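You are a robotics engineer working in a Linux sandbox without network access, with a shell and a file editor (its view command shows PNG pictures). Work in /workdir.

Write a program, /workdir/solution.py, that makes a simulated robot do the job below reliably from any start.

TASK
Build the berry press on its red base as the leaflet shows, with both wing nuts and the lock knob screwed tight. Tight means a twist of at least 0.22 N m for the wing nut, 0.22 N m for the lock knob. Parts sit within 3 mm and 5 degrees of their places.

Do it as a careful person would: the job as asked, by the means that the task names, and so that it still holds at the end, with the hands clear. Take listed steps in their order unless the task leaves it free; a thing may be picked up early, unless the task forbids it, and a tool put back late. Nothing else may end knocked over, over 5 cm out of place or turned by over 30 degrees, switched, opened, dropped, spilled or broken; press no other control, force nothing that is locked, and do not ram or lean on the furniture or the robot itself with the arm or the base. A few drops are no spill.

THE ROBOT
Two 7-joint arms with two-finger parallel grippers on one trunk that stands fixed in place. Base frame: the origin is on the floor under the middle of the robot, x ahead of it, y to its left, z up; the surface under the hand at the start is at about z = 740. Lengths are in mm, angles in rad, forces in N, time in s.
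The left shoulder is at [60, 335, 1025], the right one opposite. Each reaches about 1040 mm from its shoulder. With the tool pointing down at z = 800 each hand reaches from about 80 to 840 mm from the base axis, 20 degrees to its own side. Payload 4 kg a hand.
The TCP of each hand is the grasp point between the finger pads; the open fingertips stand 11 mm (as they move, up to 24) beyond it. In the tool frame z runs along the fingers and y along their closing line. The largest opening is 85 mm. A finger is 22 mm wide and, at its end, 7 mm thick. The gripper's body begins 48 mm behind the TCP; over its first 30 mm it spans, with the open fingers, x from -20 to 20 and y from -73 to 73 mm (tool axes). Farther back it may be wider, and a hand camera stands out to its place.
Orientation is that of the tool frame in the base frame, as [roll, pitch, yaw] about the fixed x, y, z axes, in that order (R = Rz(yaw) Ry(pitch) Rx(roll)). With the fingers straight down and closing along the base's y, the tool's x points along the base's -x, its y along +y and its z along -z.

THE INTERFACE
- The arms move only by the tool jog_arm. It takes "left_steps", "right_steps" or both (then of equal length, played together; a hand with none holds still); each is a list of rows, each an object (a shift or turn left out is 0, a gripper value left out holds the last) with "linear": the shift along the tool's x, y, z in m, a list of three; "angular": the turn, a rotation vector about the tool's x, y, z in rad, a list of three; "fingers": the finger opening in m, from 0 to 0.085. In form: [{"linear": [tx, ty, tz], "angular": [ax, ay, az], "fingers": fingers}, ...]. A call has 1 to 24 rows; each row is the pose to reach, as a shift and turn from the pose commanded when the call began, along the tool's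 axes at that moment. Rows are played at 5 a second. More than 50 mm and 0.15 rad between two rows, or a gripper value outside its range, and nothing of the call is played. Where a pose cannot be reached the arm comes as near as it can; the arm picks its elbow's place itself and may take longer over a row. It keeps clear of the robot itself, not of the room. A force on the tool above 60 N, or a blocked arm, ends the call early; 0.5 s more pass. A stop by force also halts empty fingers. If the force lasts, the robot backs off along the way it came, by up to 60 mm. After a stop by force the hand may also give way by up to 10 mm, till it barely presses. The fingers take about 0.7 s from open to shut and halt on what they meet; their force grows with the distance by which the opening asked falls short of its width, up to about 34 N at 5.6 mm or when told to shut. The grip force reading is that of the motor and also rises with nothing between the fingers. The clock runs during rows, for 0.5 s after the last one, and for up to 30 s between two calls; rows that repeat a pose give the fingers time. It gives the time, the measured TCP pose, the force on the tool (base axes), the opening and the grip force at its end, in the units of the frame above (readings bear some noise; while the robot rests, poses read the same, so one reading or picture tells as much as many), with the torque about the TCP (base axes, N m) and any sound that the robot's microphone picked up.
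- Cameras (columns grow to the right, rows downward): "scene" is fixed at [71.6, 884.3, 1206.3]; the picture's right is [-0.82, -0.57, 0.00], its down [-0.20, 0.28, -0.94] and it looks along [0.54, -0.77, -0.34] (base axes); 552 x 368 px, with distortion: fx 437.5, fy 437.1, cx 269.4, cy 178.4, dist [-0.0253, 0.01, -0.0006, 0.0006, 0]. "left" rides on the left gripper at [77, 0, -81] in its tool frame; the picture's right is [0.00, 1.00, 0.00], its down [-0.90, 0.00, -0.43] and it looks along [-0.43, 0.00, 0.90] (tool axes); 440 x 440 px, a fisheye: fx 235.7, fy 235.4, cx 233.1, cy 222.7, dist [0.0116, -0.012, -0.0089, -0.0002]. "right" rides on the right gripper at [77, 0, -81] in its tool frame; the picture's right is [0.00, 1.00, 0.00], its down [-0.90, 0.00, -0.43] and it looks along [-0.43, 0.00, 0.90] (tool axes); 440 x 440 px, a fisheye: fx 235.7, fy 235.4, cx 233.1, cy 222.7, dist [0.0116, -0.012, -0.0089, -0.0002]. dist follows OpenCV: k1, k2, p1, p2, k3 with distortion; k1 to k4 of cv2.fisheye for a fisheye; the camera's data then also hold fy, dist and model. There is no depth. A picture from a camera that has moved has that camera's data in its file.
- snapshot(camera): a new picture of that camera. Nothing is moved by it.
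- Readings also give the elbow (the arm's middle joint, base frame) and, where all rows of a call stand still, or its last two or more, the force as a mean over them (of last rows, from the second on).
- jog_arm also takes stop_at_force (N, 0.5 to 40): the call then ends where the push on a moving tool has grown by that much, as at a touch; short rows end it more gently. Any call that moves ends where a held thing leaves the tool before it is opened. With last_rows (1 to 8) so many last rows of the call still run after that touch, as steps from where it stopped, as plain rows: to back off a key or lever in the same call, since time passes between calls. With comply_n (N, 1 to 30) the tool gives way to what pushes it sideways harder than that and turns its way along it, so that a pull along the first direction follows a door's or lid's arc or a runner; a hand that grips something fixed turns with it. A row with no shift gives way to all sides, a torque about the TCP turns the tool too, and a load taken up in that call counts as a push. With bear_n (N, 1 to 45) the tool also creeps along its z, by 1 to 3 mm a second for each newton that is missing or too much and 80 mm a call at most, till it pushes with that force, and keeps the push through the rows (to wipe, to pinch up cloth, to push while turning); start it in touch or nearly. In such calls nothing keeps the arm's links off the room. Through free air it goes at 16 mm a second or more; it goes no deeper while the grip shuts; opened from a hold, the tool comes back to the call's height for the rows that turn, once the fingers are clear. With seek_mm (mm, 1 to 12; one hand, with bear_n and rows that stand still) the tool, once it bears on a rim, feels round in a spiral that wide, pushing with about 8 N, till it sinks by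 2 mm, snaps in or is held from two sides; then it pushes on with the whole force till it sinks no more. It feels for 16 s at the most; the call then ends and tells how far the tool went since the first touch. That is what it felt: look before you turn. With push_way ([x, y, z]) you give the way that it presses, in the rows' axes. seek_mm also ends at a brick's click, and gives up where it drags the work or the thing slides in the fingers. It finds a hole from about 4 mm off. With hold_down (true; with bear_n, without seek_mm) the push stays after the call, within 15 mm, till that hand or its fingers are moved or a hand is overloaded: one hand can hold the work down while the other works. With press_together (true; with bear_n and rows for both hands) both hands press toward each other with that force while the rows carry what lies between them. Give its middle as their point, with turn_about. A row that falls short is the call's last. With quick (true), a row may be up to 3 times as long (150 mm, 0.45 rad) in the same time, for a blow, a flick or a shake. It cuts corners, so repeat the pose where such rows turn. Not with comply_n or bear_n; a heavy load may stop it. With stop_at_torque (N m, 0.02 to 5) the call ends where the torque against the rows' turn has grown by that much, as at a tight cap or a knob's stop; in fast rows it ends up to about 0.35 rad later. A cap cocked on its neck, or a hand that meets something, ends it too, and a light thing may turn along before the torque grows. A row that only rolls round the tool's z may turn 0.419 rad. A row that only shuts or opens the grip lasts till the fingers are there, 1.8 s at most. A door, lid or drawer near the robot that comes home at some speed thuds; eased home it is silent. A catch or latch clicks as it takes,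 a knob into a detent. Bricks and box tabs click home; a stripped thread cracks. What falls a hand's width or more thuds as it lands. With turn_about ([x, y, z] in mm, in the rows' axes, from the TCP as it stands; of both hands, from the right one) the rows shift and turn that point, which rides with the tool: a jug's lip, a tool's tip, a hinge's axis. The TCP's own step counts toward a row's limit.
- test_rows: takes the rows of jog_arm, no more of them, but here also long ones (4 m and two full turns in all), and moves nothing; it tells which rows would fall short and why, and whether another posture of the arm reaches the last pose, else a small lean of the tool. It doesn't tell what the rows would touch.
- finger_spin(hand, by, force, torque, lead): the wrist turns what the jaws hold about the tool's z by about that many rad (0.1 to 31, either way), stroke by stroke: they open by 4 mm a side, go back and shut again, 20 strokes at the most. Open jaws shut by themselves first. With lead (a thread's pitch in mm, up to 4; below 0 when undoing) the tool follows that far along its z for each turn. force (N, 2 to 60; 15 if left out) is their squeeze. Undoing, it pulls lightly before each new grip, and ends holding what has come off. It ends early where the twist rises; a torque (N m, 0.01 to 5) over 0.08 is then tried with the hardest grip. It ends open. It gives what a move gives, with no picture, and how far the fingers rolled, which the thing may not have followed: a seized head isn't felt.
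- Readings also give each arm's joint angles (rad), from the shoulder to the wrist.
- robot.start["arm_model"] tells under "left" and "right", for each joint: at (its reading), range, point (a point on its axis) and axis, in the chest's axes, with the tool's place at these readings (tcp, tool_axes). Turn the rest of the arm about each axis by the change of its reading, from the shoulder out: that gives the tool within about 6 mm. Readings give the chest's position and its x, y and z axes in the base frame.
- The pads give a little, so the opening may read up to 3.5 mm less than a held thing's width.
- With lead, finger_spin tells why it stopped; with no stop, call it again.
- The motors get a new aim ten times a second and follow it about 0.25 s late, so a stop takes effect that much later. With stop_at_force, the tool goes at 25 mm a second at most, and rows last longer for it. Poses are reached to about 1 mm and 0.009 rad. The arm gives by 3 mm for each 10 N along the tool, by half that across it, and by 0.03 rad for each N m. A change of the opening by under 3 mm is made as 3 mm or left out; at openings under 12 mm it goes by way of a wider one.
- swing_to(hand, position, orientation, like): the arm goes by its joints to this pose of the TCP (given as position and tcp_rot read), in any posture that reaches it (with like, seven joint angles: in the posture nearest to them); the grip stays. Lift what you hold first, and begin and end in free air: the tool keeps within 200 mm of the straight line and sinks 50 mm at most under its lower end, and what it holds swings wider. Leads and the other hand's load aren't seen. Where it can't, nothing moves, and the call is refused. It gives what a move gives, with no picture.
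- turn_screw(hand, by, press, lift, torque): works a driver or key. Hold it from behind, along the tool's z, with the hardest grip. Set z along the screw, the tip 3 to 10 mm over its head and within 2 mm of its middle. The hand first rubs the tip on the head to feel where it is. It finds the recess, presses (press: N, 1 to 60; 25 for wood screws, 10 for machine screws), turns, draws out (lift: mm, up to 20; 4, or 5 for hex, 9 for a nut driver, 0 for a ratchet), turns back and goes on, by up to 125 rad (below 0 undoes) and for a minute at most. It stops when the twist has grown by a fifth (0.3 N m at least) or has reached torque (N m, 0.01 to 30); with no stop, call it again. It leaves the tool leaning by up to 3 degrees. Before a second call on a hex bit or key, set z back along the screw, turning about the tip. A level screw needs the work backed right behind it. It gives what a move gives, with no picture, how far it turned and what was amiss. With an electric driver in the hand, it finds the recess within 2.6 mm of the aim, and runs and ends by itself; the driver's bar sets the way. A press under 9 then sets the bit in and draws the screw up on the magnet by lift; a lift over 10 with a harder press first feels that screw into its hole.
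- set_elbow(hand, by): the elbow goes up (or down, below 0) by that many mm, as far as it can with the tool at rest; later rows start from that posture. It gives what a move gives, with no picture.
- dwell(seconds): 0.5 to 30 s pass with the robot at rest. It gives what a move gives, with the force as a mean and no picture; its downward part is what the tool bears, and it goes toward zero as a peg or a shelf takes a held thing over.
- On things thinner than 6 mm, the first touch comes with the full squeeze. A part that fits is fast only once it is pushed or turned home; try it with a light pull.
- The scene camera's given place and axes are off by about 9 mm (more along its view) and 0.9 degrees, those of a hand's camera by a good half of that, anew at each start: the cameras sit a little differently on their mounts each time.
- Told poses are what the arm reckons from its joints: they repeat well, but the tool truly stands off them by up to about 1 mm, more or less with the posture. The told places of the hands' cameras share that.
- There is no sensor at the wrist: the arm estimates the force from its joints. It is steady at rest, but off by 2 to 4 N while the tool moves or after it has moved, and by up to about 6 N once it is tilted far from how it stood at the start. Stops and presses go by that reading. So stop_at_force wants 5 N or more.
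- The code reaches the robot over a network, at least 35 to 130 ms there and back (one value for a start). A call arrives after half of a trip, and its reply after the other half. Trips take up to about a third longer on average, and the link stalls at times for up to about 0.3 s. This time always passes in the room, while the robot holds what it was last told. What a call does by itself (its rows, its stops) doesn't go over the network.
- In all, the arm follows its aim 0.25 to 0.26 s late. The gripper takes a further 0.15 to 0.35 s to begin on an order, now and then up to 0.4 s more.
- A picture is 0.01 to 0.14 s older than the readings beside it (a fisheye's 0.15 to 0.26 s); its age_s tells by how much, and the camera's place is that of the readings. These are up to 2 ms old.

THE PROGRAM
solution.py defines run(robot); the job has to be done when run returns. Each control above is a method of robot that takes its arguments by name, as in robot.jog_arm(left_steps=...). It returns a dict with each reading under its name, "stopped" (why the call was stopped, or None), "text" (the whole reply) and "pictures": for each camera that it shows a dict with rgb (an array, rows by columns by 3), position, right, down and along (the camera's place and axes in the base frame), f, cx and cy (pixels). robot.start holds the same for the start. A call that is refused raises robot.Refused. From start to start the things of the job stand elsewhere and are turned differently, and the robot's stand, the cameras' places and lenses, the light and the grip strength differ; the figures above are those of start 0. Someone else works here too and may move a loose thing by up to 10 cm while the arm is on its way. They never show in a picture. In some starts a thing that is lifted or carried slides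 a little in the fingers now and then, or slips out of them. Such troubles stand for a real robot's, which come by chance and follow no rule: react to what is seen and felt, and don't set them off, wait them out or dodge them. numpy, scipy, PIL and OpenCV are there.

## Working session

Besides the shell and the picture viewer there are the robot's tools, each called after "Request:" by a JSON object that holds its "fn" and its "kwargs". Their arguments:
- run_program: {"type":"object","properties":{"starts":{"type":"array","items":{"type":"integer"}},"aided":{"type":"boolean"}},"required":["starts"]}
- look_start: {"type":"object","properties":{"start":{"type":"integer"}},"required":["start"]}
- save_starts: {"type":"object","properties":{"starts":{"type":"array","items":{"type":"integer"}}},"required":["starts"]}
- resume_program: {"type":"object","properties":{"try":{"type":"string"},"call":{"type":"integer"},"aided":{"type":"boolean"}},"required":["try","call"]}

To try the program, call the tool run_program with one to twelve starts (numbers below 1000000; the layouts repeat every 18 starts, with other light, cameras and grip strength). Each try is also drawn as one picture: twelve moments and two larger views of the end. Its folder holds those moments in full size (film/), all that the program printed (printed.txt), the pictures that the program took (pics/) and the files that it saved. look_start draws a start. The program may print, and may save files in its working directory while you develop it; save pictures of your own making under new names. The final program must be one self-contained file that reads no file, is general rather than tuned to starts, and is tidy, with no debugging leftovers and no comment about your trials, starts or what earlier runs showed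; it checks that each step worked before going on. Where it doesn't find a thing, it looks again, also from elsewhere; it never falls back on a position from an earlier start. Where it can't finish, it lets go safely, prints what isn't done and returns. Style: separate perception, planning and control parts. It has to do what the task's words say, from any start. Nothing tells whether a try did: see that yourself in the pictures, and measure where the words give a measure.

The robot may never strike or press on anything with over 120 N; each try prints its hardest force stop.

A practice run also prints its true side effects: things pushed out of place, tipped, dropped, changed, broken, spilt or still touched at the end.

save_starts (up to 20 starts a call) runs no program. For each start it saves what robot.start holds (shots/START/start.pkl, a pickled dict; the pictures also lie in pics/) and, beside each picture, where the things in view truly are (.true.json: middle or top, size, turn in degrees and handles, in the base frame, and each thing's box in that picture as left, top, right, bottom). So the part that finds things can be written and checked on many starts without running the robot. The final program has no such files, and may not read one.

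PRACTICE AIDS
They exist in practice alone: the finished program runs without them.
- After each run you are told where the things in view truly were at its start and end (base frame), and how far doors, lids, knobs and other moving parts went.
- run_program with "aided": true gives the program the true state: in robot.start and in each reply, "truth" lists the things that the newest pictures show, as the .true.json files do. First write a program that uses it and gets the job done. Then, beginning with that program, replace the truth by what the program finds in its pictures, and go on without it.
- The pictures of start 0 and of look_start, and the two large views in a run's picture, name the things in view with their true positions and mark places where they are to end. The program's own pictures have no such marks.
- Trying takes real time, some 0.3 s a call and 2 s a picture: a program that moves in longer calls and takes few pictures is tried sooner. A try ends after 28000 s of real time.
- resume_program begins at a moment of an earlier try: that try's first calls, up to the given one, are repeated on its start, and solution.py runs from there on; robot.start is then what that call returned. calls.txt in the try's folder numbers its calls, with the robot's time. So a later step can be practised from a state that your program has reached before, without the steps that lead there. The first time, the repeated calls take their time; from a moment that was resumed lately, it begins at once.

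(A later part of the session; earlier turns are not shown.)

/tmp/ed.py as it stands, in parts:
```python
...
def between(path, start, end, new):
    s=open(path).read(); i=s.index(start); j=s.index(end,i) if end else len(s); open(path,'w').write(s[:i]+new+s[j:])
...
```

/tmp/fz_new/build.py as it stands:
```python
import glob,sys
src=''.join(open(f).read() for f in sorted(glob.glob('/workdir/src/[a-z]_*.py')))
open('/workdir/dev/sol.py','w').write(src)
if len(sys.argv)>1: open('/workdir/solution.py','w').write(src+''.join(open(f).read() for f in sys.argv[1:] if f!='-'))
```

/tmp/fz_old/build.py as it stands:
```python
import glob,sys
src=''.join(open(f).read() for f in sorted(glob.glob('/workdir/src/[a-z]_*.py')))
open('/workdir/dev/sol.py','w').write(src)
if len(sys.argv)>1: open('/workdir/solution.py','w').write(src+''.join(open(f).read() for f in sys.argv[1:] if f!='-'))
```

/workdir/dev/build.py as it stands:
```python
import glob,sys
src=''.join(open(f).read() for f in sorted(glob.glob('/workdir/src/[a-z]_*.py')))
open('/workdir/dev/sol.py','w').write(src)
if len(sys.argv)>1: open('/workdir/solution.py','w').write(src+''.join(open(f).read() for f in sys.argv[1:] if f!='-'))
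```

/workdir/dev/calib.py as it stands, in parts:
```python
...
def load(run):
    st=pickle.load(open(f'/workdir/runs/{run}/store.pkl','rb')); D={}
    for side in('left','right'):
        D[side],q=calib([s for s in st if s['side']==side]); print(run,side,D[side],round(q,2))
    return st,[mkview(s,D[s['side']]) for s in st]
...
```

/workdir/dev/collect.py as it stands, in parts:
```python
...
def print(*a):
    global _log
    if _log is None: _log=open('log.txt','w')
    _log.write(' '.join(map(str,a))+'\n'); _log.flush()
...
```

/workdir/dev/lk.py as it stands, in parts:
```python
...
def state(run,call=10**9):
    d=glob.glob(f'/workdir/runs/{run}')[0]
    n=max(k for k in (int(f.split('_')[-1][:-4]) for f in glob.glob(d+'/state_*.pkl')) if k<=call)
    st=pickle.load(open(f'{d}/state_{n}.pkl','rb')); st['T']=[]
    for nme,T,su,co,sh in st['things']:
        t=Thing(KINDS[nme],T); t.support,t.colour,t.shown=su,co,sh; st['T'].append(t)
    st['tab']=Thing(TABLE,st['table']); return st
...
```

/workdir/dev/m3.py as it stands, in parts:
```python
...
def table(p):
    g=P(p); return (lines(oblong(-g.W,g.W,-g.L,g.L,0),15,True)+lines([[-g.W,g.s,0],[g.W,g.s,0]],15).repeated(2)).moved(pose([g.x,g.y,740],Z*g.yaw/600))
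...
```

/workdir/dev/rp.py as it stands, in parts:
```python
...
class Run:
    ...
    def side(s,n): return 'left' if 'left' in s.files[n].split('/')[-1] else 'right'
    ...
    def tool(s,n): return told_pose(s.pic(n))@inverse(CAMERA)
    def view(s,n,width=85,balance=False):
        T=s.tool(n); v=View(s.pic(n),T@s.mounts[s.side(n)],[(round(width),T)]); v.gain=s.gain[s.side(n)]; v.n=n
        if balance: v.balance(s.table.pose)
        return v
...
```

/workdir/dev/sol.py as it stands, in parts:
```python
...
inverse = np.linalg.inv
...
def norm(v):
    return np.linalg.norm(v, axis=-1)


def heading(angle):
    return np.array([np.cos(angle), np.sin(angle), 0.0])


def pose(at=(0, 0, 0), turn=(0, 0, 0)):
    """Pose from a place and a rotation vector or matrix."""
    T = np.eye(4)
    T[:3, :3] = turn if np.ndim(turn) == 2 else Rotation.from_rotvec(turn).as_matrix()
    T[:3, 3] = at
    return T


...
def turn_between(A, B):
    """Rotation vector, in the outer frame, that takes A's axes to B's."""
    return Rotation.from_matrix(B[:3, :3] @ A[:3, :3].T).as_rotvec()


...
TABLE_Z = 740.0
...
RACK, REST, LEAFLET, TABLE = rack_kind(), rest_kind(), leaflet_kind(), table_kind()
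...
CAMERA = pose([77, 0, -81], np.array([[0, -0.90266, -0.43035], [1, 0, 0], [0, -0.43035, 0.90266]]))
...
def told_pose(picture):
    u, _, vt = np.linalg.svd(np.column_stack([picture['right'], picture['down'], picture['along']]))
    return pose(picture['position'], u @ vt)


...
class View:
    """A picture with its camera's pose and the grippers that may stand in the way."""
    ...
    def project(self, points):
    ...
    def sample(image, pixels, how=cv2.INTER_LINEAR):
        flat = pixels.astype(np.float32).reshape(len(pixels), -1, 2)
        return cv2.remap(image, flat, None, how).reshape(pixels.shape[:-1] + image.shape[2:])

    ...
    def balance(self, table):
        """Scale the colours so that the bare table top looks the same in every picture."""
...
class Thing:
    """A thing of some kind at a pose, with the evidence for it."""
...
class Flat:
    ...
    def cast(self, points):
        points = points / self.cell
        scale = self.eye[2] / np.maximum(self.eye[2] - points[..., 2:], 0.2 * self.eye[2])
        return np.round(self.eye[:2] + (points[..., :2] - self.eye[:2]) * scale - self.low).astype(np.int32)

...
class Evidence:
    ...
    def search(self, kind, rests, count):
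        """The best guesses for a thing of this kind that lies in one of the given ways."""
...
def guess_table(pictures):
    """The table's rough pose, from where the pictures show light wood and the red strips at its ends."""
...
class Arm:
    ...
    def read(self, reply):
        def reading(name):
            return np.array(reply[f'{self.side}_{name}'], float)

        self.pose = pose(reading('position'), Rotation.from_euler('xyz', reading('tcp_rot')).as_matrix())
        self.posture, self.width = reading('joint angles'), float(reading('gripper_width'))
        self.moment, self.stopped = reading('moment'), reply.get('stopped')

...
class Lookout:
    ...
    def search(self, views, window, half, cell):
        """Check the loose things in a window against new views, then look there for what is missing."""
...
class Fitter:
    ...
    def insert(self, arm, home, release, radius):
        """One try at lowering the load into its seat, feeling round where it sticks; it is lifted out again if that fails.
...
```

```bash
cd /workdir/dev; sed -n 660,704p ../src/d_planning.py; grep -n "^TRAVEL_HEIGHTS\|^STEP\|HOVER =\|HOVER," ../src/*.py; sed -n 576,588p ../src/d_planning.py; cat > g6.py <<'EOF'
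from rp import *
r=Run('030_start4083'); print(r.table.pose[:3,3])
for n in (613,622,628,632,635):
    T=r.tool(n); v=r.view(n); print(n,r.side(n),T[:3,3],T[:3,2],v.eye,v.eye+320*v.camera[:3,2])
EOF
python3 g6.py; cd ../runs; echo; echo knob in-hand supports; for d in 02[4569]_*; do awk '/FETCH/{k=($0~/lock knob/)} k&&/in hand/{printf "%s/%s ",$6,$8} k&&/confirm/{printf "| "}' $d/log.txt; done; echo; echo crossbar; for d in 02[4569]_*; do awk '/FETCH/{k=($0~/crossbar/)} k&&/ press support/{printf "%s/%s ",$5,$7} k&&/SEEK/{printf "SEEK "} k&&/MISHAP/{printf "MIS "} k&&/STATE/{printf "| ";k=0}' $d/log.txt; done
```

```text
    def lack(self, arm, tools, height):
        """How far hand and load are short of a height over the table."""
        low = carry(tools, np.vstack([gripper_balls(85)[::7, :3], arm.load_points]))[..., 2].min(1)
        return np.maximum(TABLE_Z + height - low, 0)

    def hoisted(self, arm, tools, height):
        """The poses raised to a height, and drawn in where that is out of reach."""
        tools = shifted(tools, Z * self.lack(arm, tools, height)[:, None])
        wrist = backed(tools, WRIST_TO_TCP)[:, :3, 3] - arm.chain.shoulder
        over = norm(wrist[:, :2]) - np.sqrt(np.maximum(LONGEST_REACH ** 2 - wrist[:, 2] ** 2, 0))
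        return shifted(tools, -unit(wrist * [1, 1, 0]) * np.maximum(over, 0)[:, None])

    def vias(self, arm, posture, height, fold, tuck):
        """Postures from the arm's own to another; between them it is tucked in by a share, and raised to a height."""
        vias = np.linspace(arm.posture, posture, 4)
        vias[:, 1:4] += tuck * (self.homes[arm][1][1:4] - vias[:, 1:4])
        for _ in range(2):
            tools = arm.chain.forward(vias)[0]
            angle = self.lack(arm, tools, height) / norm((tools[:, :3, 3] - arm.chain.shoulder)[:, :2])
            vias = vias + np.outer(angle, [0, -1 - fold, 0, fold, 0, 0, 0])
        return np.vstack([arm.posture, np.clip(vias, arm.chain.low + 0.1, arm.chain.high - 0.1), posture])

    def risk(self, arm, path, width):
        """A price, in rows, for how near hand and load come to anything on a path."""
        tools = stepped([arm.pose, *path], STEP / 2, TURN / 2)
        tools = np.concatenate([[arm.pose], tools])
        gaps, beyond = self.hand_gap(tools, width, cap=30), 0
        if arm.load:
            load = carry(tools, arm.load_points)
            gaps = np.minimum(gaps, self.gap(load, 0.0, cap=30))
            beyond = (abs(carry(inverse(self.table.pose), load.mean(1))[:, :2]) > TABLE_HALF - 30).any(1).sum()
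        needed = [min(gaps[end], 4) - 1.5 + 6 * ramp(norm((tools - tools[end])[:, :3, 3]), 30, 130) for end in (0, -1)]
        if (gaps < np.minimum(*needed)).any():
            return np.inf
        return 6 * (ramp(gaps, 30, 0) ** 2).sum() + beyond

    def arm_is_free(self, arm, postures, tools):
        gaps = self.arm_gap(arm, postures, tools)
        return gaps.min() > min(gaps[0] - 8, 0)

    def follows(self, arm, posture, tools):
        """The postures of the arm along a path, or None where it would fall short or strike something."""
        postures = arm.chain.track(posture, np.array(tools))
        return postures if postures is not None and self.arm_is_free(arm, postures, np.array(tools)) else None

../src/d_planning.py:10:STEP, TURN, ROLL = 43.0, 0.128, 0.39
../src/d_planning.py:11:STAND_OFF, LIFT, HOVER = 75.0, 60.0, 14.0
../src/d_planning.py:12:TRAVEL_HEIGHTS = (0, 110, 190, 260, 320, 380)
    def inset(self, points):
        """How far points lie within the table's edges."""
        return (TABLE_HALF - abs(carry(inverse(self.table.pose), points)[..., :2])).min(-1)

    def awkward(self, thing, T):
        """How badly a thing would lie at this pose: far off, hemmed in, covered, near the table's edge, or where it was pushed from."""
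        skin, middle = carry(T, thing.kind.skin[::4]), carry(T, thing.kind.middle)
        far = min(norm((middle - arm.chain.shoulder)[:2]) for arm in self.arms)
        edge = self.inset(skin).min()
        hemmed = sum(ramp(other.gap(skin, 0.0, 90).mean(), 90, 0) * min(other.kind.high[2] / 100, 1) for other in self.without(thing))
        again = sum(ramp(norm(middle - spot), 40, 10) for spot in self.shoved_from)
        return 4 * ramp(far, 600, 900) + 3 * hemmed + 8 * self.covered(thing, T[None])[0] + 4 * ramp(edge, 70, 10) + 2 * again

[744.68  19.76 740.  ]
613 left [765.05  76.34 839.67] [ 0.2  -0.18 -0.96] [804.64  41.18 942.22] [764.7   76.94 626.74]
622 left [780.75  62.41 830.63] [ 0.2  -0.18 -0.96] [819.62  26.58 933.22] [780.62  62.98 617.7 ]
628 left [492.15 197.06 956.38] [-0.17 -0.11 -0.98] [ 453.33  150.28 1054.49] [496.04 216.78 744.4 ]
632 left [516.89 366.69 897.08] [-0.09 -0.86 -0.51] [ 527.88  398.84 1007.37] [495.7  220.8  743.43]
635 left [344.18 171.44 888.97] [ 0.49  0.35 -0.8 ] [236.88 175.83 931.24] [492.86 218.8  744.08]

knob in-hand supports
| 0.68/0.83 0.64/0.83 0.64/0.85 | 0.70/0.88 0.60/0.77 0.61/0.78 | 0.69/0.87 0.64/0.87 0.56/0.87 | 0.70/0.88 0.70/0.88 0.66/0.88 | 0.65/0.88 0.56/0.83 0.62/0.83 | 0.66/0.88 0.69/0.88 0.64/0.88 | 0.59/0.87 0.72/0.87 0.63/0.87 | 0.68/0.85 0.72/0.84 0.61/0.84 | 0.65/0.84 0.61/0.87 0.51/0.84 | 0.67/0.83 0.72/0.83 0.70/0.83 | 0.61/0.85 0.64/0.83 0.58/0.83 | 0.56/0.83 0.58/0.83 0.55/0.85 | 0.71/0.87 0.69/0.87 0.57/0.87 | 0.64/0.88 0.67/0.88 0.59/0.88 | 0.55/0.88 0.66/0.88 0.58/0.88 | 0.63/0.87 0.66/0.87 0.55/0.87 | 0.65/0.88 0.62/0.88 0.61/0.88 | 0.67/0.87 0.52/0.83 0.49/0.83 | 0.51/0.88 0.62/0.88 0.55/0.83 | 0.65/0.88 0.69/0.88 0.61/0.88 | 0.69/0.84 0.69/0.87 0.57/0.83 | 0.60/0.88 0.71/0.88 0.59/0.88 | 0.62/0.88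 0.65/0.83 0.60/0.83 | 0.66/0.88 0.72/0.88 0.53/0.88 | 0.58/0.88 0.63/0.88 0.56/0.88 | 0.59/0.87 0.66/0.87 0.63/0.87 | 0.62/0.84 0.64/0.87 0.53/0.87 | 0.57/0.86 0.62/0.86 0.59/0.88 | 0.67/0.88 0.60/0.88 0.54/0.88 | 0.65/0.85 0.67/0.83 0.59/0.83 | 0.61/0.87 0.65/0.87 0.59/0.87 | 0.67/0.88 0.54/0.88 0.58/0.88 | 0.66/0.83 0.60/0.83 0.59/0.85 | 0.68/0.87 0.65/0.87 0.57/0.87 | 0.63/0.88 0.64/0.88 0.54/0.88 | 0.69/0.88 0.71/0.88 0.68/0.88 | 0.59/0.80 0.61/0.83 0.57/0.83 | 0.67/0.88 0.59/0.88 0.63/0.88 | 0.57/0.87 0.54/0.83 0.56/0.83 | 0.72/0.87 0.79/0.83 0.66/0.83 | 0.66/0.86 0.66/0.86 0.58/0.86 | 0.60/0.86 0.57/0.83 0.49/0.83 | 0.73/0.83 0.74/0.83 0.66/0.83 | 0.66/0.87 0.69/0.87 0.62/0.83 | 0.67/0.83 0.62/0.82 0.57/0.75 | 0.59/0.88 0.71/0.88 0.61/0.88 
crossbar
0.71/0.38 | 0.70/0.34 | 0.67/0.11 SEEK | 0.69/0.22 | 0.74/0.02 | 0.72/0.36 | 0.70/0.32 | 0.67/0.38 | 0.61/0.45 | 0.69/0.31 | 0.77/0.41 | 0.62/0.05 | 0.59/0.35 | 0.61/0.36 | 0.79/0.37 | 0.69/0.36 | 0.74/0.37 | 0.72/0.07 | 0.77/0.43 | 0.64/0.04 | 0.61/0.27 | 0.70/0.34 | 0.72/0.44 | 0.72/0.37 | 0.71/0.02 | 0.73/0.35 | 0.75/0.38 | 0.58/0.36 | 0.75/0.31 | 0.79/0.35 | 0.77/0.37 | 0.70/0.38 | 0.72/0.36 | 0.70/0.07 | 0.69/0.08 | 0.75/0.28 | 0.79/0.33 | 0.61/0.02 | 0.75/0.37 | 0.73/0.44 | 0.72/0.38 | 0.78/0.46 | 0.73/0.28 | 0.76/0.36 | 0.69/0.43 | 0.74/0.36 | 0.70/0.33 | 0.69/0.35 | 
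```

```bash
cd /workdir/runs; python3 - <<'EOF'
import glob,re,numpy as np
num=r'\[\s*(-?[\d.]+)\s+(-?[\d.]+)\s+(-?[\d.]+)\s*\]'
for f in sorted(glob.glob('0[12]*/log.txt')):
    L=open(f).read().splitlines(); kind=None
    for i,l in enumerate(L):
        m=re.search(r'FETCH (.*?) at '+num,l)
        if m: kind=m.group(1); t0=float(l.split()[1][:-2]); at=np.array(m.groups()[1:],float)
        if 'MISHAP' in l and ('left the tool' in l or 'slipped out' in l):
            s=next((re.search(num,x) for x in L[i:i+3] if 'SEARCH NEAR' in x),None)
            if not s: continue
            p=np.array(s.groups(),float)
            nx=next((re.search(r'(?:FETCH|SHOVE) '+kind+' at '+num,x) for x in L[i:] if re.search(r'(?:FETCH|SHOVE) '+kind+' at',x)),None)
            c=[np.array(re.search(r'at '+num,x).groups(),float) for x in L[i:] if re.search(r'(?:FETCH|SHOVE) '+kind+' at',x)][:2]
            d=min([np.linalg.norm((q-p)[:2]) for q in c] or [np.nan])
            if kind!='stave': print(f[:13],kind,'t+%.0f'%(float(l.split()[1][:-2])-t0),'moved %.0f'%np.linalg.norm((p-at)[:2]),'h %.0f'%(p[2]-740),'roll %.0f'%d)
EOF
```

```text
010_start1007 lock knob t+19 moved 2 h 78 roll 119
013_start1/lo plunger t+19 moved 38 h 254 roll nan
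014_start3016 wing nut t+20 moved 132 h 273 roll 59
014_start3016 wing nut t+43 moved 350 h 228 roll nan
017_start3018 handle t+18 moved 3 h 200 roll 72
017_start3040 wing nut t+24 moved 290 h 120 roll 67
017_start3040 handle t+20 moved 34 h 332 roll 24
018_start3074 lock knob t+26 moved 4 h 257 roll 13
024_start4020 wing nut t+27 moved 468 h 223 roll 191
025_start4036 handle t+19 moved 1 h 72 roll 57
025_start4040 wing nut t+24 moved 31 h 270 roll 99
025_start4042 wing nut t+22 moved 123 h 276 roll 162
026_start4046 sleeve t+27 moved 26 h 278 roll 111
026_start4056 handle t+35 moved 75 h 332 roll 43
029_start4064 wing nut t+30 moved 99 h 200 roll 24
029_start4071 wing nut t+25 moved 2 h 72 roll 48
029_start4071 wing nut t+26 moved 27 h 177 roll 89
029_start4072 wing nut t+21 moved 38 h 299 roll 102
```

Request:
{"fn": "save_starts", "kwargs": {"starts": [5004,5005,5006,5007,5008,5009,5010,5011,5012,5013,5014,5015,5016,5017,5018,5019,5020,5021,5022,5023]}}

```text
shots/5004: start.pkl, pics/000_scene.true.json, pics/000_right.true.json, pics/000_left.true.json
shots/5005: start.pkl, pics/000_scene.true.json, pics/000_right.true.json, pics/000_left.true.json
shots/5006: start.pkl, pics/000_scene.true.json, pics/000_right.true.json, pics/000_left.true.json
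shots/5007: start.pkl, pics/000_scene.true.json, pics/000_right.true.json, pics/000_left.true.json
shots/5008: start.pkl, pics/000_scene.true.json, pics/000_right.true.json, pics/000_left.true.json
shots/5009: start.pkl, pics/000_scene.true.json, pics/000_right.true.json, pics/000_left.true.json
shots/5010: start.pkl, pics/000_scene.true.json, pics/000_right.true.json, pics/000_left.true.json
shots/5011: start.pkl, pics/000_scene.true.json, pics/000_right.true.json, pics/000_left.true.json
shots/5012: start.pkl, pics/000_scene.true.json, pics/000_right.true.json, pics/000_left.true.json
shots/5013: start.pkl, pics/000_scene.true.json, pics/000_right.true.json, pics/000_left.true.json
shots/5014: start.pkl, pics/000_scene.true.json, pics/000_right.true.json, pics/000_left.true.json
shots/5015: start.pkl, pics/000_scene.true.json, pics/000_right.true.json, pics/000_left.true.json
shots/5016: start.pkl, pics/000_scene.true.json, pics/000_right.true.json, pics/000_left.true.json
shots/5017: start.pkl, pics/000_scene.true.json, pics/000_right.true.json, pics/000_left.true.json
shots/5018: start.pkl, pics/000_scene.true.json, pics/000_right.true.json, pics/000_left.true.json
shots/5019: start.pkl, pics/000_scene.true.json, pics/000_right.true.json, pics/000_left.true.json
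shots/5020: start.pkl, pics/000_scene.true.json, pics/000_right.true.json, pics/000_left.true.json
shots/5021: start.pkl, pics/000_scene.true.json, pics/000_right.true.json, pics/000_left.true.json
shots/5022: start.pkl, pics/000_scene.true.json, pics/000_right.true.json, pics/000_left.true.json
shots/5023: start.pkl, pics/000_scene.true.json, pics/000_right.true.json, pics/000_left.true.json
```

Request:
{"fn": "save_starts", "kwargs": {"starts": [5024,5025,5026,5027,5028,5029,5030,5031,5032,5033,5034,5035,5036,5037,5038,5039,5040,5041,5042,5043]}}

```text
shots/5024: start.pkl, pics/000_scene.true.json, pics/000_right.true.json, pics/000_left.true.json
shots/5025: start.pkl, pics/000_scene.true.json, pics/000_right.true.json, pics/000_left.true.json
shots/5026: start.pkl, pics/000_scene.true.json, pics/000_right.true.json, pics/000_left.true.json
shots/5027: start.pkl, pics/000_scene.true.json, pics/000_right.true.json, pics/000_left.true.json
shots/5028: start.pkl, pics/000_scene.true.json, pics/000_right.true.json, pics/000_left.true.json
shots/5029: start.pkl, pics/000_scene.true.json, pics/000_right.true.json, pics/000_left.true.json
shots/5030: start.pkl, pics/000_scene.true.json, pics/000_right.true.json, pics/000_left.true.json
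shots/5031: start.pkl, pics/000_scene.true.json, pics/000_right.true.json, pics/000_left.true.json
shots/5032: start.pkl, pics/000_scene.true.json, pics/000_right.true.json, pics/000_left.true.json
shots/5033: start.pkl, pics/000_scene.true.json, pics/000_right.true.json, pics/000_left.true.json
shots/5034: start.pkl, pics/000_scene.true.json, pics/000_right.true.json, pics/000_left.true.json
shots/5035: start.pkl, pics/000_scene.true.json, pics/000_right.true.json, pics/000_left.true.json
shots/5036: start.pkl, pics/000_scene.true.json, pics/000_right.true.json, pics/000_left.true.json
shots/5037: start.pkl, pics/000_scene.true.json, pics/000_right.true.json, pics/000_left.true.json
shots/5038: start.pkl, pics/000_scene.true.json, pics/000_right.true.json, pics/000_left.true.json
shots/5039: start.pkl, pics/000_scene.true.json, pics/000_right.true.json, pics/000_left.true.json
shots/5040: start.pkl, pics/000_scene.true.json, pics/000_right.true.json, pics/000_left.true.json
shots/5041: start.pkl, pics/000_scene.true.json, pics/000_right.true.json, pics/000_left.true.json
shots/5042: start.pkl, pics/000_scene.true.json, pics/000_right.true.json, pics/000_left.true.json
shots/5043: start.pkl, pics/000_scene.true.json, pics/000_right.true.json, pics/000_left.true.json
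```

Request:
{"fn": "save_starts", "kwargs": {"starts": [5044,5045,5046,5047,5048,5049,5050,5051,5052,5053,5054,5055,5056,5057,5058,5059,5060,5061,5062,5063]}}

```text
shots/5044: start.pkl, pics/000_scene.true.json, pics/000_right.true.json, pics/000_left.true.json
shots/5045: start.pkl, pics/000_scene.true.json, pics/000_right.true.json, pics/000_left.true.json
shots/5046: start.pkl, pics/000_scene.true.json, pics/000_right.true.json, pics/000_left.true.json
shots/5047: start.pkl, pics/000_scene.true.json, pics/000_right.true.json, pics/000_left.true.json
shots/5048: start.pkl, pics/000_scene.true.json, pics/000_right.true.json, pics/000_left.true.json
shots/5049: start.pkl, pics/000_scene.true.json, pics/000_right.true.json, pics/000_left.true.json
shots/5050: start.pkl, pics/000_scene.true.json, pics/000_right.true.json, pics/000_left.true.json
shots/5051: start.pkl, pics/000_scene.true.json, pics/000_right.true.json, pics/000_left.true.json
shots/5052: start.pkl, pics/000_scene.true.json, pics/000_right.true.json, pics/000_left.true.json
shots/5053: start.pkl, pics/000_scene.true.json, pics/000_right.true.json, pics/000_left.true.json
shots/5054: start.pkl, pics/000_scene.true.json, pics/000_right.true.json, pics/000_left.true.json
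shots/5055: start.pkl, pics/000_scene.true.json, pics/000_right.true.json, pics/000_left.true.json
shots/5056: start.pkl, pics/000_scene.true.json, pics/000_right.true.json, pics/000_left.true.json
shots/5057: start.pkl, pics/000_scene.true.json, pics/000_right.true.json, pics/000_left.true.json
shots/5058: start.pkl, pics/000_scene.true.json, pics/000_right.true.json, pics/000_left.true.json
shots/5059: start.pkl, pics/000_scene.true.json, pics/000_right.true.json, pics/000_left.true.json
shots/5060: start.pkl, pics/000_scene.true.json, pics/000_right.true.json, pics/000_left.true.json
shots/5061: start.pkl, pics/000_scene.true.json, pics/000_right.true.json, pics/000_left.true.json
shots/5062: start.pkl, pics/000_scene.true.json, pics/000_right.true.json, pics/000_left.true.json
shots/5063: start.pkl, pics/000_scene.true.json, pics/000_right.true.json, pics/000_left.true.json
```

```bash
cd /workdir/dev; ls ../shots | tr '\n' ' '; sed -n 1,132p ../src/c_perception.py
```

```text
0 1 10 11 12 13 14 15 16 17 2 3 4 4017 4018 4020 4024 4081 5 5004 5005 5006 5007 5008 5009 5010 5011 5012 5013 5014 5015 5016 5017 5018 5019 5020 5021 5022 5023 5024 5025 5026 5027 5028 5029 5030 5031 5032 5033 5034 5035 5036 5037 5038 5039 5040 5041 5042 5043 5044 5045 5046 5047 5048 5049 5050 5051 5052 5053 5054 5055 5056 5057 5058 5059 5060 5061 5062 5063 6 7 8 9 

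# ======================================================================================
# Perception: cameras, edge fits of the models, and the search for things on the table
# ======================================================================================

CAMERA = pose([77, 0, -81], np.array([[0, -0.90266, -0.43035], [1, 0, 0], [0, -0.43035, 0.90266]]))
TABLE_COLOUR = np.array([180.0, 150.0, 110.0])
TO_CHANNELS = np.array([[1, 1, 1], [3, -3, 0], [0, 3, -3]], np.float32).T / 3
# Outline of the open gripper as its own camera sees it: ends of straight pieces, tool frame.
GRIPPER_OUTLINE = np.reshape([
    8.98, -48.67, 9.74, 8.61, -44.75, 9.78, 3.08, -43.3, 12.18, -9.84, -43.47, 12.43,
    -13.01, -43.48, 6.42, -12.99, -43.43, -23.51, 9.33, -44.89, 3.1, 9.29, -44.91, -0.3,
    5.07, -57.07, -3.06, 5.46, -56.9, -22.69, 5.55, -66.94, -32.54, 5.6, -62.05, -30.77,
    10.42, -74.77, -42.83, 10.76, -72.39, -58.59, 10.6, -71.14, -34.5, 10.65, -69.44, -34.16,
    15.65, -39.83, -55.76, 15.79, -31.72, -65.22, -13.4, -62.26, -44.49, -13.51, -59.91, -63.26,
    6.24, -22.41, -53.11, 6.42, -20.51, -51.61, 6.26, -19.08, -50.66, 6.1, -16.32, -49.43,
    8.55, -13.67, -48.18, 8.63, -7.7, -48.24, 8.64, -4.81, -49.1, 8.74, -0.34, -50.33], (-1, 2, 3))
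OUTLINE_BIAS = pose([0.85, 0, 0], Y * -0.0015)


def told_pose(picture):
    u, _, vt = np.linalg.svd(np.column_stack([picture['right'], picture['down'], picture['along']]))
    return pose(picture['position'], u @ vt)


def tint_of(name, channels):
    """How well (0..1) colours, given as brightness, red - green and green - blue, suit a tint."""
    light = channels[..., 0]
    red, yellow = channels[..., 1] / (light + 12), channels[..., 2] / (light + 12)
    if name == 'red':
        return ramp(red - 1.5 * yellow, 0.0, 0.3)
    if name == 'oak':
        return ramp(red, 0.08, 0.16) * ramp(yellow - 0.4 * red, 0, 0.05) * ramp(yellow - red, 0.3, 0.2)
    if name == 'brass':
        return ramp(yellow, 0.42, 0.6)
    if name == 'black':
        return ramp(light, 115, 80) * ramp(np.maximum(red, yellow), 0.2, 0.1)
    return ramp(light, 60, 90) * ramp(np.maximum(red, yellow), 0.21, 0.13)


class View:
    """A picture with its camera's pose and the grippers that may stand in the way."""

    def __init__(self, picture, camera, grippers=()):
        self.camera, self.eye, self.grippers = camera, camera[:3, 3], grippers
        self.focal = np.array([picture['f'], picture['fy']])
        self.centre = np.array([picture['cx'], picture['cy']])
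        self.dist, self.fisheye = np.array(picture['dist'], float), picture['model'] == 'fisheye'
        self.rgb = picture['rgb']
        self.gain, self.margin = np.ones(3), 0.0

    def wary(self, margin):
        """The same view, but blind close beside things in front, whose outlines are easily taken for those behind."""
        view = copy.copy(self)
        view.margin = margin
        return view

    @property
    def channels(self):
        return cv2.transform(self.rgb.astype(np.float32), (TO_CHANNELS.T * self.gain).astype(np.float32))

    def project(self, points):
        p = (points - self.eye) @ self.camera[:3, :3]
        k = self.dist
        if self.fisheye:
            off = np.hypot(p[..., 0], p[..., 1]) + 1e-9
            angle = np.arctan2(off, p[..., 2])
            a2 = np.minimum(angle, 1.2) ** 2
            scale = angle * (1 + a2 * (k[0] + a2 * (k[1] + a2 * (k[2] + a2 * k[3])))) / off
        else:
            depth = np.maximum(p[..., 2], 1e-3)
            r2 = np.minimum((p[..., 0] ** 2 + p[..., 1] ** 2) / depth ** 2, 2)
            scale = (1 + r2 * (k[0] + r2 * k[1])) / depth
        return p[..., :2] * scale[..., None] * self.focal + self.centre

    def in_frame(self, pixels):
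        u, v = pixels[..., 0], pixels[..., 1]
        inside = (u > 3) & (v > 3) & (u < self.rgb.shape[1] - 4) & (v < self.rgb.shape[0] - 4)
        return inside & (np.hypot(u - self.centre[0], v - self.centre[1]) < 236) if self.fisheye else inside

    def sees(self, points, others=()):
        """Which points are in the picture and hidden by no gripper and none of the other things."""
        seen = self.in_frame(self.project(points))
        for width, T in self.grippers:
            if seen.any():
                back = inverse(T)
                seen[seen] = ~gripper_shape(width).hides(carry(back, points[seen]), carry(back, self.eye), -0.7)
        for other, aside in itertools.product(others, {-self.margin, self.margin}):
            seen[seen] = ~other.hides(points[seen], self.eye + aside * self.camera[:3, 0])
        return seen

    @staticmethod
    def sample(image, pixels, how=cv2.INTER_LINEAR):
        flat = pixels.astype(np.float32).reshape(len(pixels), -1, 2)
        return cv2.remap(image, flat, None, how).reshape(pixels.shape[:-1] + image.shape[2:])

    def colours(self, pixels, how=cv2.INTER_LINEAR):
        return (self.sample(self.rgb, pixels, how) * self.gain).astype(np.float32) @ TO_CHANNELS

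    def balance(self, table):
        """Scale the colours so that the bare table top looks the same in every picture."""
        top = carry(table, lattice(np.arange(-330, 331, 15), np.arange(-540, 541, 15), [0]))
        top = top[norm(top - self.eye) < 600]
        top = top[self.sees(top)]
        if len(top) > 30:
            rgb = self.sample(self.rgb, self.project(top)).astype(float) + 1
            warm = rgb[(rgb[:, 0] > 1.15 * rgb[:, 2]) & (rgb[:, 1] > 0.7 * rgb[:, 0])]
            if len(warm) > 20:
                self.gain = TABLE_COLOUR / np.median(warm[warm[:, 1] >= np.percentile(warm[:, 1], 30)], axis=0)

    def edges_near(self, points, tangents, reach):
        """Edges across the given lines: the lines' normals, and offsets (px) and weights of edges."""
        pixels = self.project(points)
        along = unit(self.project(points + 0.05 * tangents) - pixels)
        normal = along[:, ::-1] * [1, -1]
        steps = np.arange(-reach - 1.5, reach + 1.51, 0.5)
        spots = pixels[:, None, None] + normal[:, None, None] * steps[:, None, None] \
            + along[:, None, None] * np.array([-1.2, 0, 1.2])[:, None]
        profile = self.colours(spots, cv2.INTER_CUBIC).mean(2)
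        slope = norm(profile[:, 3:] - profile[:, :-3]) / np.sqrt((profile[:, 3:, 0] + profile[:, :-3, 0] + 30) / 110)
        before, here, after = slope[:, :-2], slope[:, 1:-1], slope[:, 2:]
        peak = (here >= before) & (here > after)
        offset = steps[2:-3] + 0.25 + 0.25 * peak * (before - after) / np.minimum(before - 2 * here + after, -1e-6)
        return normal, offset, peak * here ** 2 / (here ** 2 + 64)

    def slopes(self, points, normal):
        """How far (px) each point moves along its normal for each mm that it is shifted."""
        pixels = self.project(points)
        return np.column_stack([((self.project(points + 0.01 * axis) - pixels) * normal).sum(1) for axis in (X, Y, Z)]) * 100
```

```bash
cd /workdir/dev; cat > tg.py <<'EOF'
from lk import *
import os,warnings; warnings.simplefilter('ignore'); cv2.setNumThreads(1)
def pictures(d): return [dict(json.load(open(f)),rgb=cv2.imread(f[:-4]+'png')[...,::-1].copy()) for f in sorted(glob.glob(d+'/pics/000_*.json')) if 'true' not in f]
DIRS={int(d.split('/')[-1]):d for d in glob.glob('/workdir/shots/*')}
DIRS.update({int(d.split('start')[-1]):d for d in glob.glob('/workdir/runs/029_*')+glob.glob('/workdir/runs/030_*')})
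DIRS={n:d for n,d in sorted(DIRS.items()) if len(glob.glob(d+'/pics/000_*.png'))>=3}
def true_table(n):
    L=n%18
    if L in (4,13): return state('029_start%d'%{4:4072,13:4063}[L])['table']
    return pickle.load(open(f'/workdir/dev/cache_world{L}.pkl','rb'))[0]
TT={L:true_table(L) for L in range(18)}
def err(T,n): return norm((T-TT[n%18])[:2,3]), np.degrees(norm(turn_between(T,TT[n%18])))
if __name__=='__main__':
    t0=time.time(); E=[]
    for n,d in list(DIRS.items())[int(sys.argv[1])::2]:
        t=guess_table(pictures(d)); e=err(t.pose,n); E.append(e)
        if e[0]>25 or e[1]>2.5: print(n,n%18,np.round(e,1),t.support)
    E=np.array(E); print(len(E),np.percentile(E,[50,90,100],axis=0).T,(time.time()-t0)/len(E))
EOF
python3 tg.py 0 & python3 tg.py 1; wait; python3 -c "
from tg import *
for L in range(18): print(L,TT[L][:2,3],np.degrees(np.arctan2(TT[L][1,0],TT[L][0,0])).round(1),end=' | ')"
```

```text
13 13 [26.2  0.1] 0.0
15 15 [26.4  3.5] 0.0
4024 10 [47.1  1.6] 0.0
4072 4 [27.8  2.5] 0.0
5015 11 [31.  0.] 0.0
5027 5 [34.8  0. ] 0.0
5045 5 [478.7  35. ] 0.0
5049 9 [32.8  1. ] 0.0
53 [[ 13.39  27.5  478.73]
 [  0.12   1.6   35.03]] 0.7416115436913833
4071 3 [29.5  0.5] 0.0
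4081 13 [471.2  45.1] 0.0
5008 4 [30.6  0. ] 0.0
5038 16 [116.6   0. ] 0.0
5048 8 [33.8  0.1] 0.0
53 [[ 11.95  23.77 471.22]
 [  0.51   1.01  45.08]] 0.7475438882719796
0 [744.57  20.5 ] -0.0 | 1 [743.96  19.57] -0.0 | 2 [744.62  20.48] 0.0 | 3 [743.96 -29.51] -0.0 | 4 [744.43 -79.41] 0.0 | 5 [744.28  19.46] 0.0 | 6 [744.58 -79.83] 0.1 | 7 [745.13  69.74] -0.0 | 8 [794.55  69.65] 0.1 | 9 [744.13  19.17] 0.0 | 10 [ 576.76 -617.73] -44.9 | 11 [744.66 -80.33] -0.0 | 12 [745.13 119.32] -0.0 | 13 [743.99 -29.94] 0.1 | 14 [744.84 -81.01] 0.0 | 15 [744.48  19.71] 0.0 | 16 [619.14 576.67] 45.0 | 17 [745.74 -31.27] 0.1 | 
```

```bash
cd /workdir/dev; cat > tg2.py <<'EOF'
from tg import *
def votes_of(pictures,least,sat):
    cell = 8.0
    x, y = np.meshgrid(np.arange(-500, 1500, cell), np.arange(-1500, 1500, cell))
    plane = np.dstack([x, y, 0 * x + TABLE_Z]); votes=0; W=[]
    for picture in pictures:
        view = View(picture, told_pose(picture))
        hue, depth, light = cv2.split(cv2.cvtColor(cv2.GaussianBlur(view.rgb, (0, 0), 0.8), cv2.COLOR_RGB2HSV))
        warm = (hue > 11) & (hue < 28) & (depth > sat) & (light > 40)
        masks = np.dstack([warm & (light > least * np.percentile(light[warm], 92)),
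                           ((hue < 7) | (hue > 167)) & (depth > 63), light > 0]) & (light > 45)[..., None]
        if view.fisheye: masks[290:] = False
        ahead = (plane - view.eye) @ view.camera[:3, 2:3] > 0
        votes = votes + view.sample(masks.astype(np.float32), view.project(plane)) * ahead
        W.append(view.sample(view.rgb, view.project(plane))*ahead); W.append(view.sample(np.dstack([hue*8,hue*8,hue*8]), view.project(plane))*ahead)
    return votes,W
rows=[]
for n in (4081,5045,5038,4024):
    v,W=votes_of(pictures(DIRS[n]),.72,43)
    rows.append(np.hstack([w[60:320,40:220,::-1] for w in W]+[(v[60:320,40:220,::-1]*85).astype(np.uint8)]))
cv2.imwrite('../view/a.png',np.vstack(rows))
EOF
python3 tg2.py
```

```text
(no output)
```

View /workdir/view/a.png

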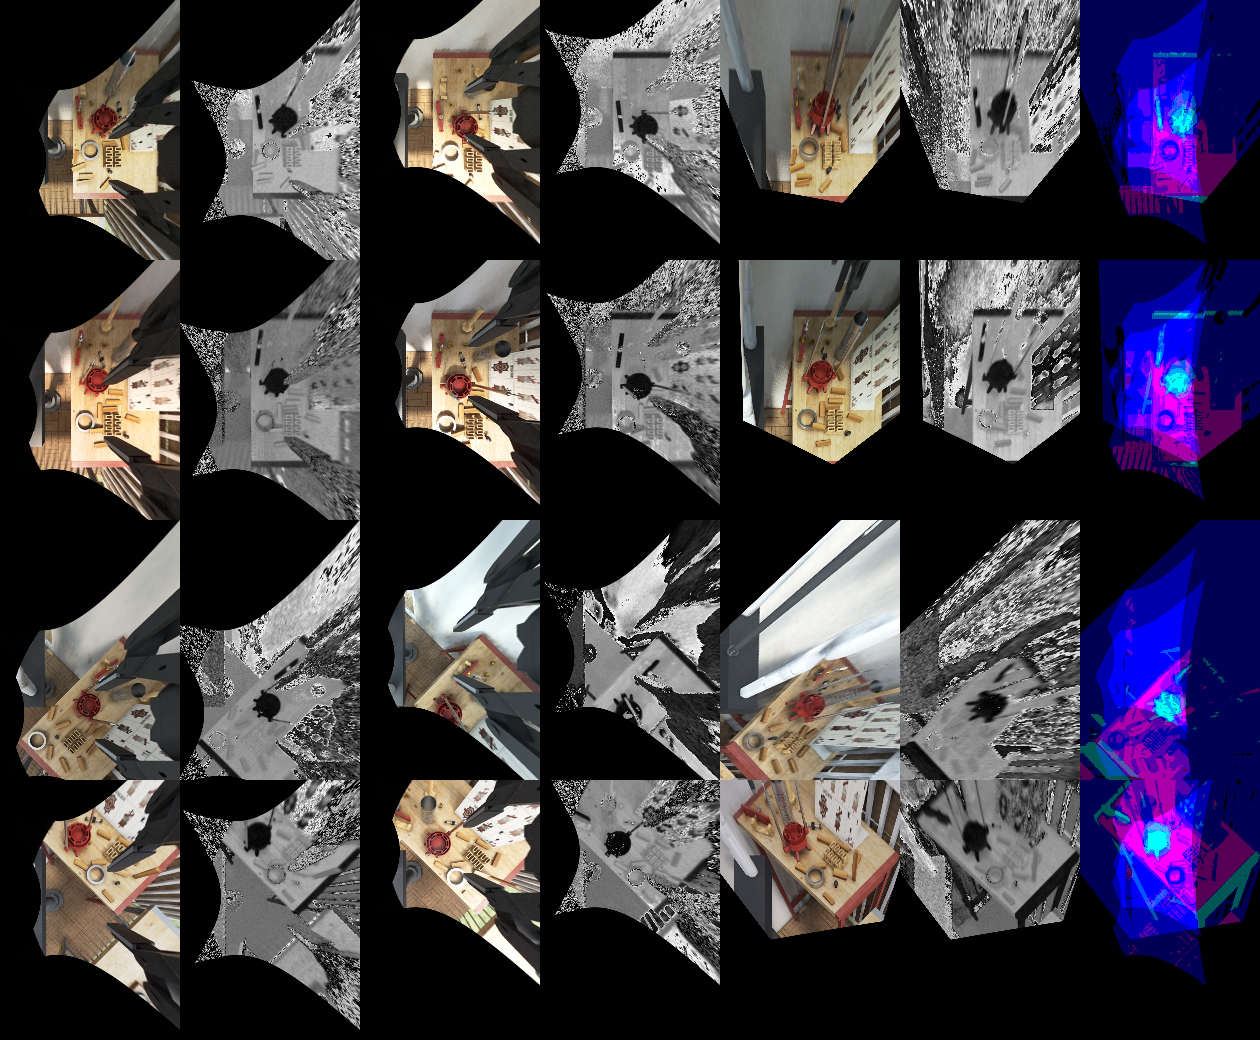

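```bash
cd /workdir/dev; cat > tg3.py <<'EOF'
from tg import *
cell=10.0
x, y = np.meshgrid(np.arange(-500, 1500, cell), np.arange(-1500, 1500, cell))
plane = np.dstack([x, y, 0 * x + TABLE_Z])
around = np.dstack(np.meshgrid(*[np.arange(-800, 801, cell)] * 2))
YAWS=np.radians(np.arange(-87, 90, 3))
def kern(yaw):
    deep, wide = abs(around @ heading(yaw)[:2]), abs(around @ heading(yaw + np.pi / 2)[:2])
    top = (deep < 350) & (wide < 605)
    strips = top & (wide > 555)
    expected = 1.0 * (top & ~strips) - 0.7 * ((deep < 290) & (wide < 495)) - ((deep < 410) & (wide < 665) & ~top)
    beside=(deep<350)&(wide>505)&(wide<655)&~strips
    return expected.astype(np.float32),strips.astype(np.float32),beside.astype(np.float32)
KS=[kern(a) for a in YAWS]
def masks_of(view,dh,least,sat,rh,rsat):
    hue, depth, light = cv2.split(cv2.cvtColor(cv2.GaussianBlur(view.rgb.astype(np.float32), (0, 0), 1), cv2.COLOR_RGB2HSV))
    warm = (hue > 22) & (hue < 56) & (depth > 0.17) & (light > 40)
    bright=np.percentile(light[warm], 92)
    off=(hue-np.median(hue[warm&(light>0.72*bright)])+180)%360-180
    m=np.dstack([(off>-dh)&(off<15)&(depth>sat)&(light>least*bright),(off<-rh)&(off>-55)&(depth>rsat),light>0])&(light>45)[...,None]
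    if view.fisheye: m[290:]=False
    return m.astype(np.float32)
VAR=[(5,.35,.12,18,.2,4,0),(5,.35,.12,18,.2,4,.4),(7,.45,.12,18,.2,4,.4),(4,.35,.12,18,.2,6,.5),(5,.5,.12,18,.2,8,.5)]
out={v:[] for v in VAR}
for n,d in list(DIRS.items())[int(sys.argv[1])::2]:
    V=[View(p,told_pose(p)) for p in pictures(d)]; P=[(v.project(plane),(plane - v.eye) @ v.camera[:3, 2:3] > 0) for v in V]
    for var in VAR:
        votes=sum(v.sample(masks_of(v,*var[:5]),p)*a for v,(p,a) in zip(V,P))
        wood, red, seen = cv2.split(votes)
        wood, red = (2 * wood - seen + red) / np.maximum(seen, 1), red / np.maximum(seen, 1)
        S=np.array([cv2.filter2D(wood,-1,e,borderType=0)+var[5]*cv2.filter2D(red,-1,s-var[6]*b,borderType=0) for e,s,b in KS])
        k,i,j=np.unravel_index(S.argmax(),S.shape); e=err(pose(plane[i,j],Z*YAWS[k]),n)
        T=TT[n%18]; near=(norm((plane-T[:3,3]))<90)[None]&(abs(YAWS-np.arctan2(T[1,0],T[0,0]))<.15)[:,None,None]
        out[var].append((n,*e,S[~near].max()/S[near].max()))
pickle.dump(out,open(f'/tmp/tg{sys.argv[1]}.pkl','wb'))
EOF
cat > tg4.py <<'EOF'
import pickle,numpy as np
np.set_printoptions(suppress=True,precision=2,linewidth=200)
a,b=[pickle.load(open(f'/tmp/tg{k}.pkl','rb')) for k in (0,1)]
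for v in a:
    E=np.array(a[v]+b[v]); print(v,np.percentile(E[:,1:],[50,90,100],axis=0).T.ravel(),E[np.argsort(-E[:,3])[:3]][:,[0,1,3]].ravel())
EOF
time (python3 tg3.py 0 & python3 tg3.py 1; wait); python3 tg4.py
```

```text
(5, 0.35, 0.12, 18, 0.2, 4, 0) [ 14.63  26.83 134.93   0.04   3.01   3.12   0.8    0.86   1.16] [5038.    134.93    1.16 4072.     25.58    0.93   15.     10.69    0.92]
(5, 0.35, 0.12, 18, 0.2, 4, 0.4) [ 14.61  26.83 139.9    0.04   3.02   3.12   0.78   0.86   1.27] [5038.    139.9     1.27 4065.     11.23    0.93 5033.     55.35    0.92]
(7, 0.45, 0.12, 18, 0.2, 4, 0.4) [ 15.24  31.61 134.93   0.04   3.03   3.12   0.8    0.88   1.26] [5038.    134.93    1.26 5042.     32.03    0.97 5017.     13.99    0.94]
(4, 0.35, 0.12, 18, 0.2, 6, 0.5) [ 14.36  26.61 139.9    0.04   3.01   3.12   0.76   0.85   1.35] [5038.    139.9     1.35 5012.     11.31    0.97 5033.     55.35    0.92]
(5, 0.5, 0.12, 18, 0.2, 8, 0.5) [ 14.53  26.64 131.49   0.04   3.03   6.01   0.78   0.86   1.38] [5038.    131.49    1.38 5012.     11.31    0.96 5033.     55.35    0.93]
real	2m0.586s
user	3m55.586s
sys	0m0.613s
```

```bash
cd /workdir; python3 - <<'EOF'
import sys
sys.path.insert(0,'dev'); from ed import *
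between(C,'def guess_table(pictures):','    wood, red, seen = cv2.split(votes)','''def table_masks(view):
    """Where a view shows the table's wood, in sun or shade, its red strips, and anything at all.
    Hues are taken against that of the brightest wood, as each camera has its own cast."""
    hue, depth, light = cv2.split(cv2.cvtColor(cv2.GaussianBlur(view.rgb.astype(np.float32), (0, 0), 1), cv2.COLOR_RGB2HSV))
    warm = (hue > 22) & (hue < 56) & (depth > 0.17) & (light > 40)
    if not warm.any():
        return np.zeros(view.rgb.shape, np.float32)
    bright = np.percentile(light[warm], 92)
    off = (hue - np.median(hue[warm & (light > 0.72 * bright)]) + 180) % 360 - 180
    wood = (off > -5) & (off < 15) & (depth > 0.12) & (light > 0.35 * bright)
    masks = np.dstack([wood, (off > -55) & (off < -18) & (depth > 0.2), light > 0]) & (light > 45)[..., None]
    if view.fisheye:
        masks[290:] = False
    return masks.astype(np.float32)


def guess_table(pictures):
    """The table's rough pose, from where the pictures show light wood and the red strips at its ends."""
    cell = 8.0
    x, y = np.meshgrid(np.arange(-500, 1500, cell), np.arange(-1500, 1500, cell))
    plane = np.dstack([x, y, 0 * x + TABLE_Z])
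    votes = 0
    for picture in pictures:
        view = View(picture, told_pose(picture))
        ahead = (plane - view.eye) @ view.camera[:3, 2:3] > 0
        votes = votes + view.sample(table_masks(view), view.project(plane)) * ahead
''')
EOF
cd dev; python3 build.py; (python3 tg.py 0 & python3 tg.py 1; wait); cat > tg5.py <<'EOF'
from rp import *
from tg import DIRS,err
for n,d in list((n,d) for n,d in DIRS.items() if 'runs' in d and n!=4081)[int(sys.argv[1])::2]:
    fs=sorted((int(f.split('/')[-1].split('_')[0]),f) for f in glob.glob(d+'/pics/*.json') if 'true' not in f and '/000_' not in f)[:14]
    P=[dict(json.load(open(f)),rgb=cv2.imread(f[:-4]+'png')[...,::-1].copy()) for _,f in fs]
    t=guess_table(P); e=err(t.pose,n)
    V=[View(p,told_pose(p),[(85,told_pose(p)@inverse(CAMERA))]) for p in P]
    for v in V: v.balance(t.pose)
    fit=lambda T:Thing(TABLE,T).fit(V,[20,20,0.01,1e-4,1e-4,0.05],widths=(8,6,4,3,2,1))
    a=fit(t.pose); b=fit(t.pose@pose([0,130,0])); print(n,np.round(e,1),np.round(err(a.pose,n),1),round(a.support,2),np.round(err(b.pose,n),1),round(b.support,2),end=' | ')
EOF
(python3 tg5.py 0 & python3 tg5.py 1; wait)
```

```text
13 13 [26.2  1.4] 0.0
4024 10 [47.1  1.6] 0.0
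4072 4 [27.8  2. ] 0.0
5009 5 [28.3  0. ] 0.0
5015 11 [24.   3.5] 0.0
5027 5 [32.8  1. ] 0.0
5033 11 [59.5  1.5] 0.0
5049 9 [29.5  1. ] 0.0
53 [[13.97 27.48 59.46]
 [ 0.54  1.54  3.51]] 0.7376947582892652
4071 3 [29.5  0.5] 0.0
4081 13 [26.9  0.1] 0.0
5008 4 [30.6  0. ] 0.0
5030 8 [11.7  2.6] 0.0
5038 16 [129.9   3. ] 0.0
5048 8 [41.1  0.4] 0.0
53 [[ 12.43  22.38 129.94]
 [  0.52   1.37   3.  ]] 0.7901782719594128
4062 [6.9 0.5] [6.1 0.1] 0.42 [121.6   0.4] 0.26 | 4064 [5.9 1. ] [5.9 0.5] 0.38 [122.    1.4] 0.24 | 4066 [3.4 0. ] [2.7 0.1] 0.65 [144.1   0.2] 0.3 | 4068 [3.5 1. ] [7.7 0.5] 0.45 [132.    0.5] 0.24 | 4070 [8.2 0.5] [7.6 0.4] 0.4 [158.8   0.3] 0.29 | 4072 [13.3  1. ] [5.5 0.1] 0.42 [116.7   0. ] 0.29 | 4074 [5.1 0.4] [7.  0.3] 0.41 [134.9   0.1] 0.29 | 4076 [2.2 0.6] [1.9 0.3] 0.58 [130.2   0.5] 0.26 | 4078 [5.3 0.1] [1.4 0.1] 0.28 [123.6   0. ] 0.22 | 4080 [6.9 0.5] [9.  0.3] 0.47 [132.4   0.8] 0.18 | 4083 [8.5 0.5] [3.2 0.2] 0.5 [119.8   0.6] 0.26 | 4061 [11.9  0.5] [7.8 0.3] 0.36 [115.3   0.1] 0.25 | 4063 [4.4 0.6] [11.4  0.6] 0.28 [125.6   0.2] 0.24 | 4065 [9.4 0.5] [5.8 0.2] 0.47 [136.    0.1] 0.25 | 4067 [5.2 0.6] [5.3 0.3] 0.52 [125.3   0.3] 0.32 | 4069 [4.1 0.5] [10.6  0. ] 0.55 [148.2   0.1] 0.32 | 4071 [7.6 0.5] [20.2  0.1] 0.32 [128.4   0.1] 0.28 | 4073 [3.8 0.5] [3.3 0. ] 0.48 [114.4   0.2] 0.27 | 4075 [11.   0.5] [2.1 0.6] 0.47 [130.3   0.8] 0.25 | 4077 [4.  0.5] [5.5 0.1] 0.44 [130.6   0. ] 0.19 | 4079 [5.9 0.5] [4.3 0.1] 0.49 [122.7   0.2] 0.27 | 4082 [5.7 0.5] [0.9 0. ] 0.42 [115.6   0.1] 0.27 | 4084 [3.4 0. ] [1. 0.] 0.47 [147.2   0. ] 0.2 | 
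```

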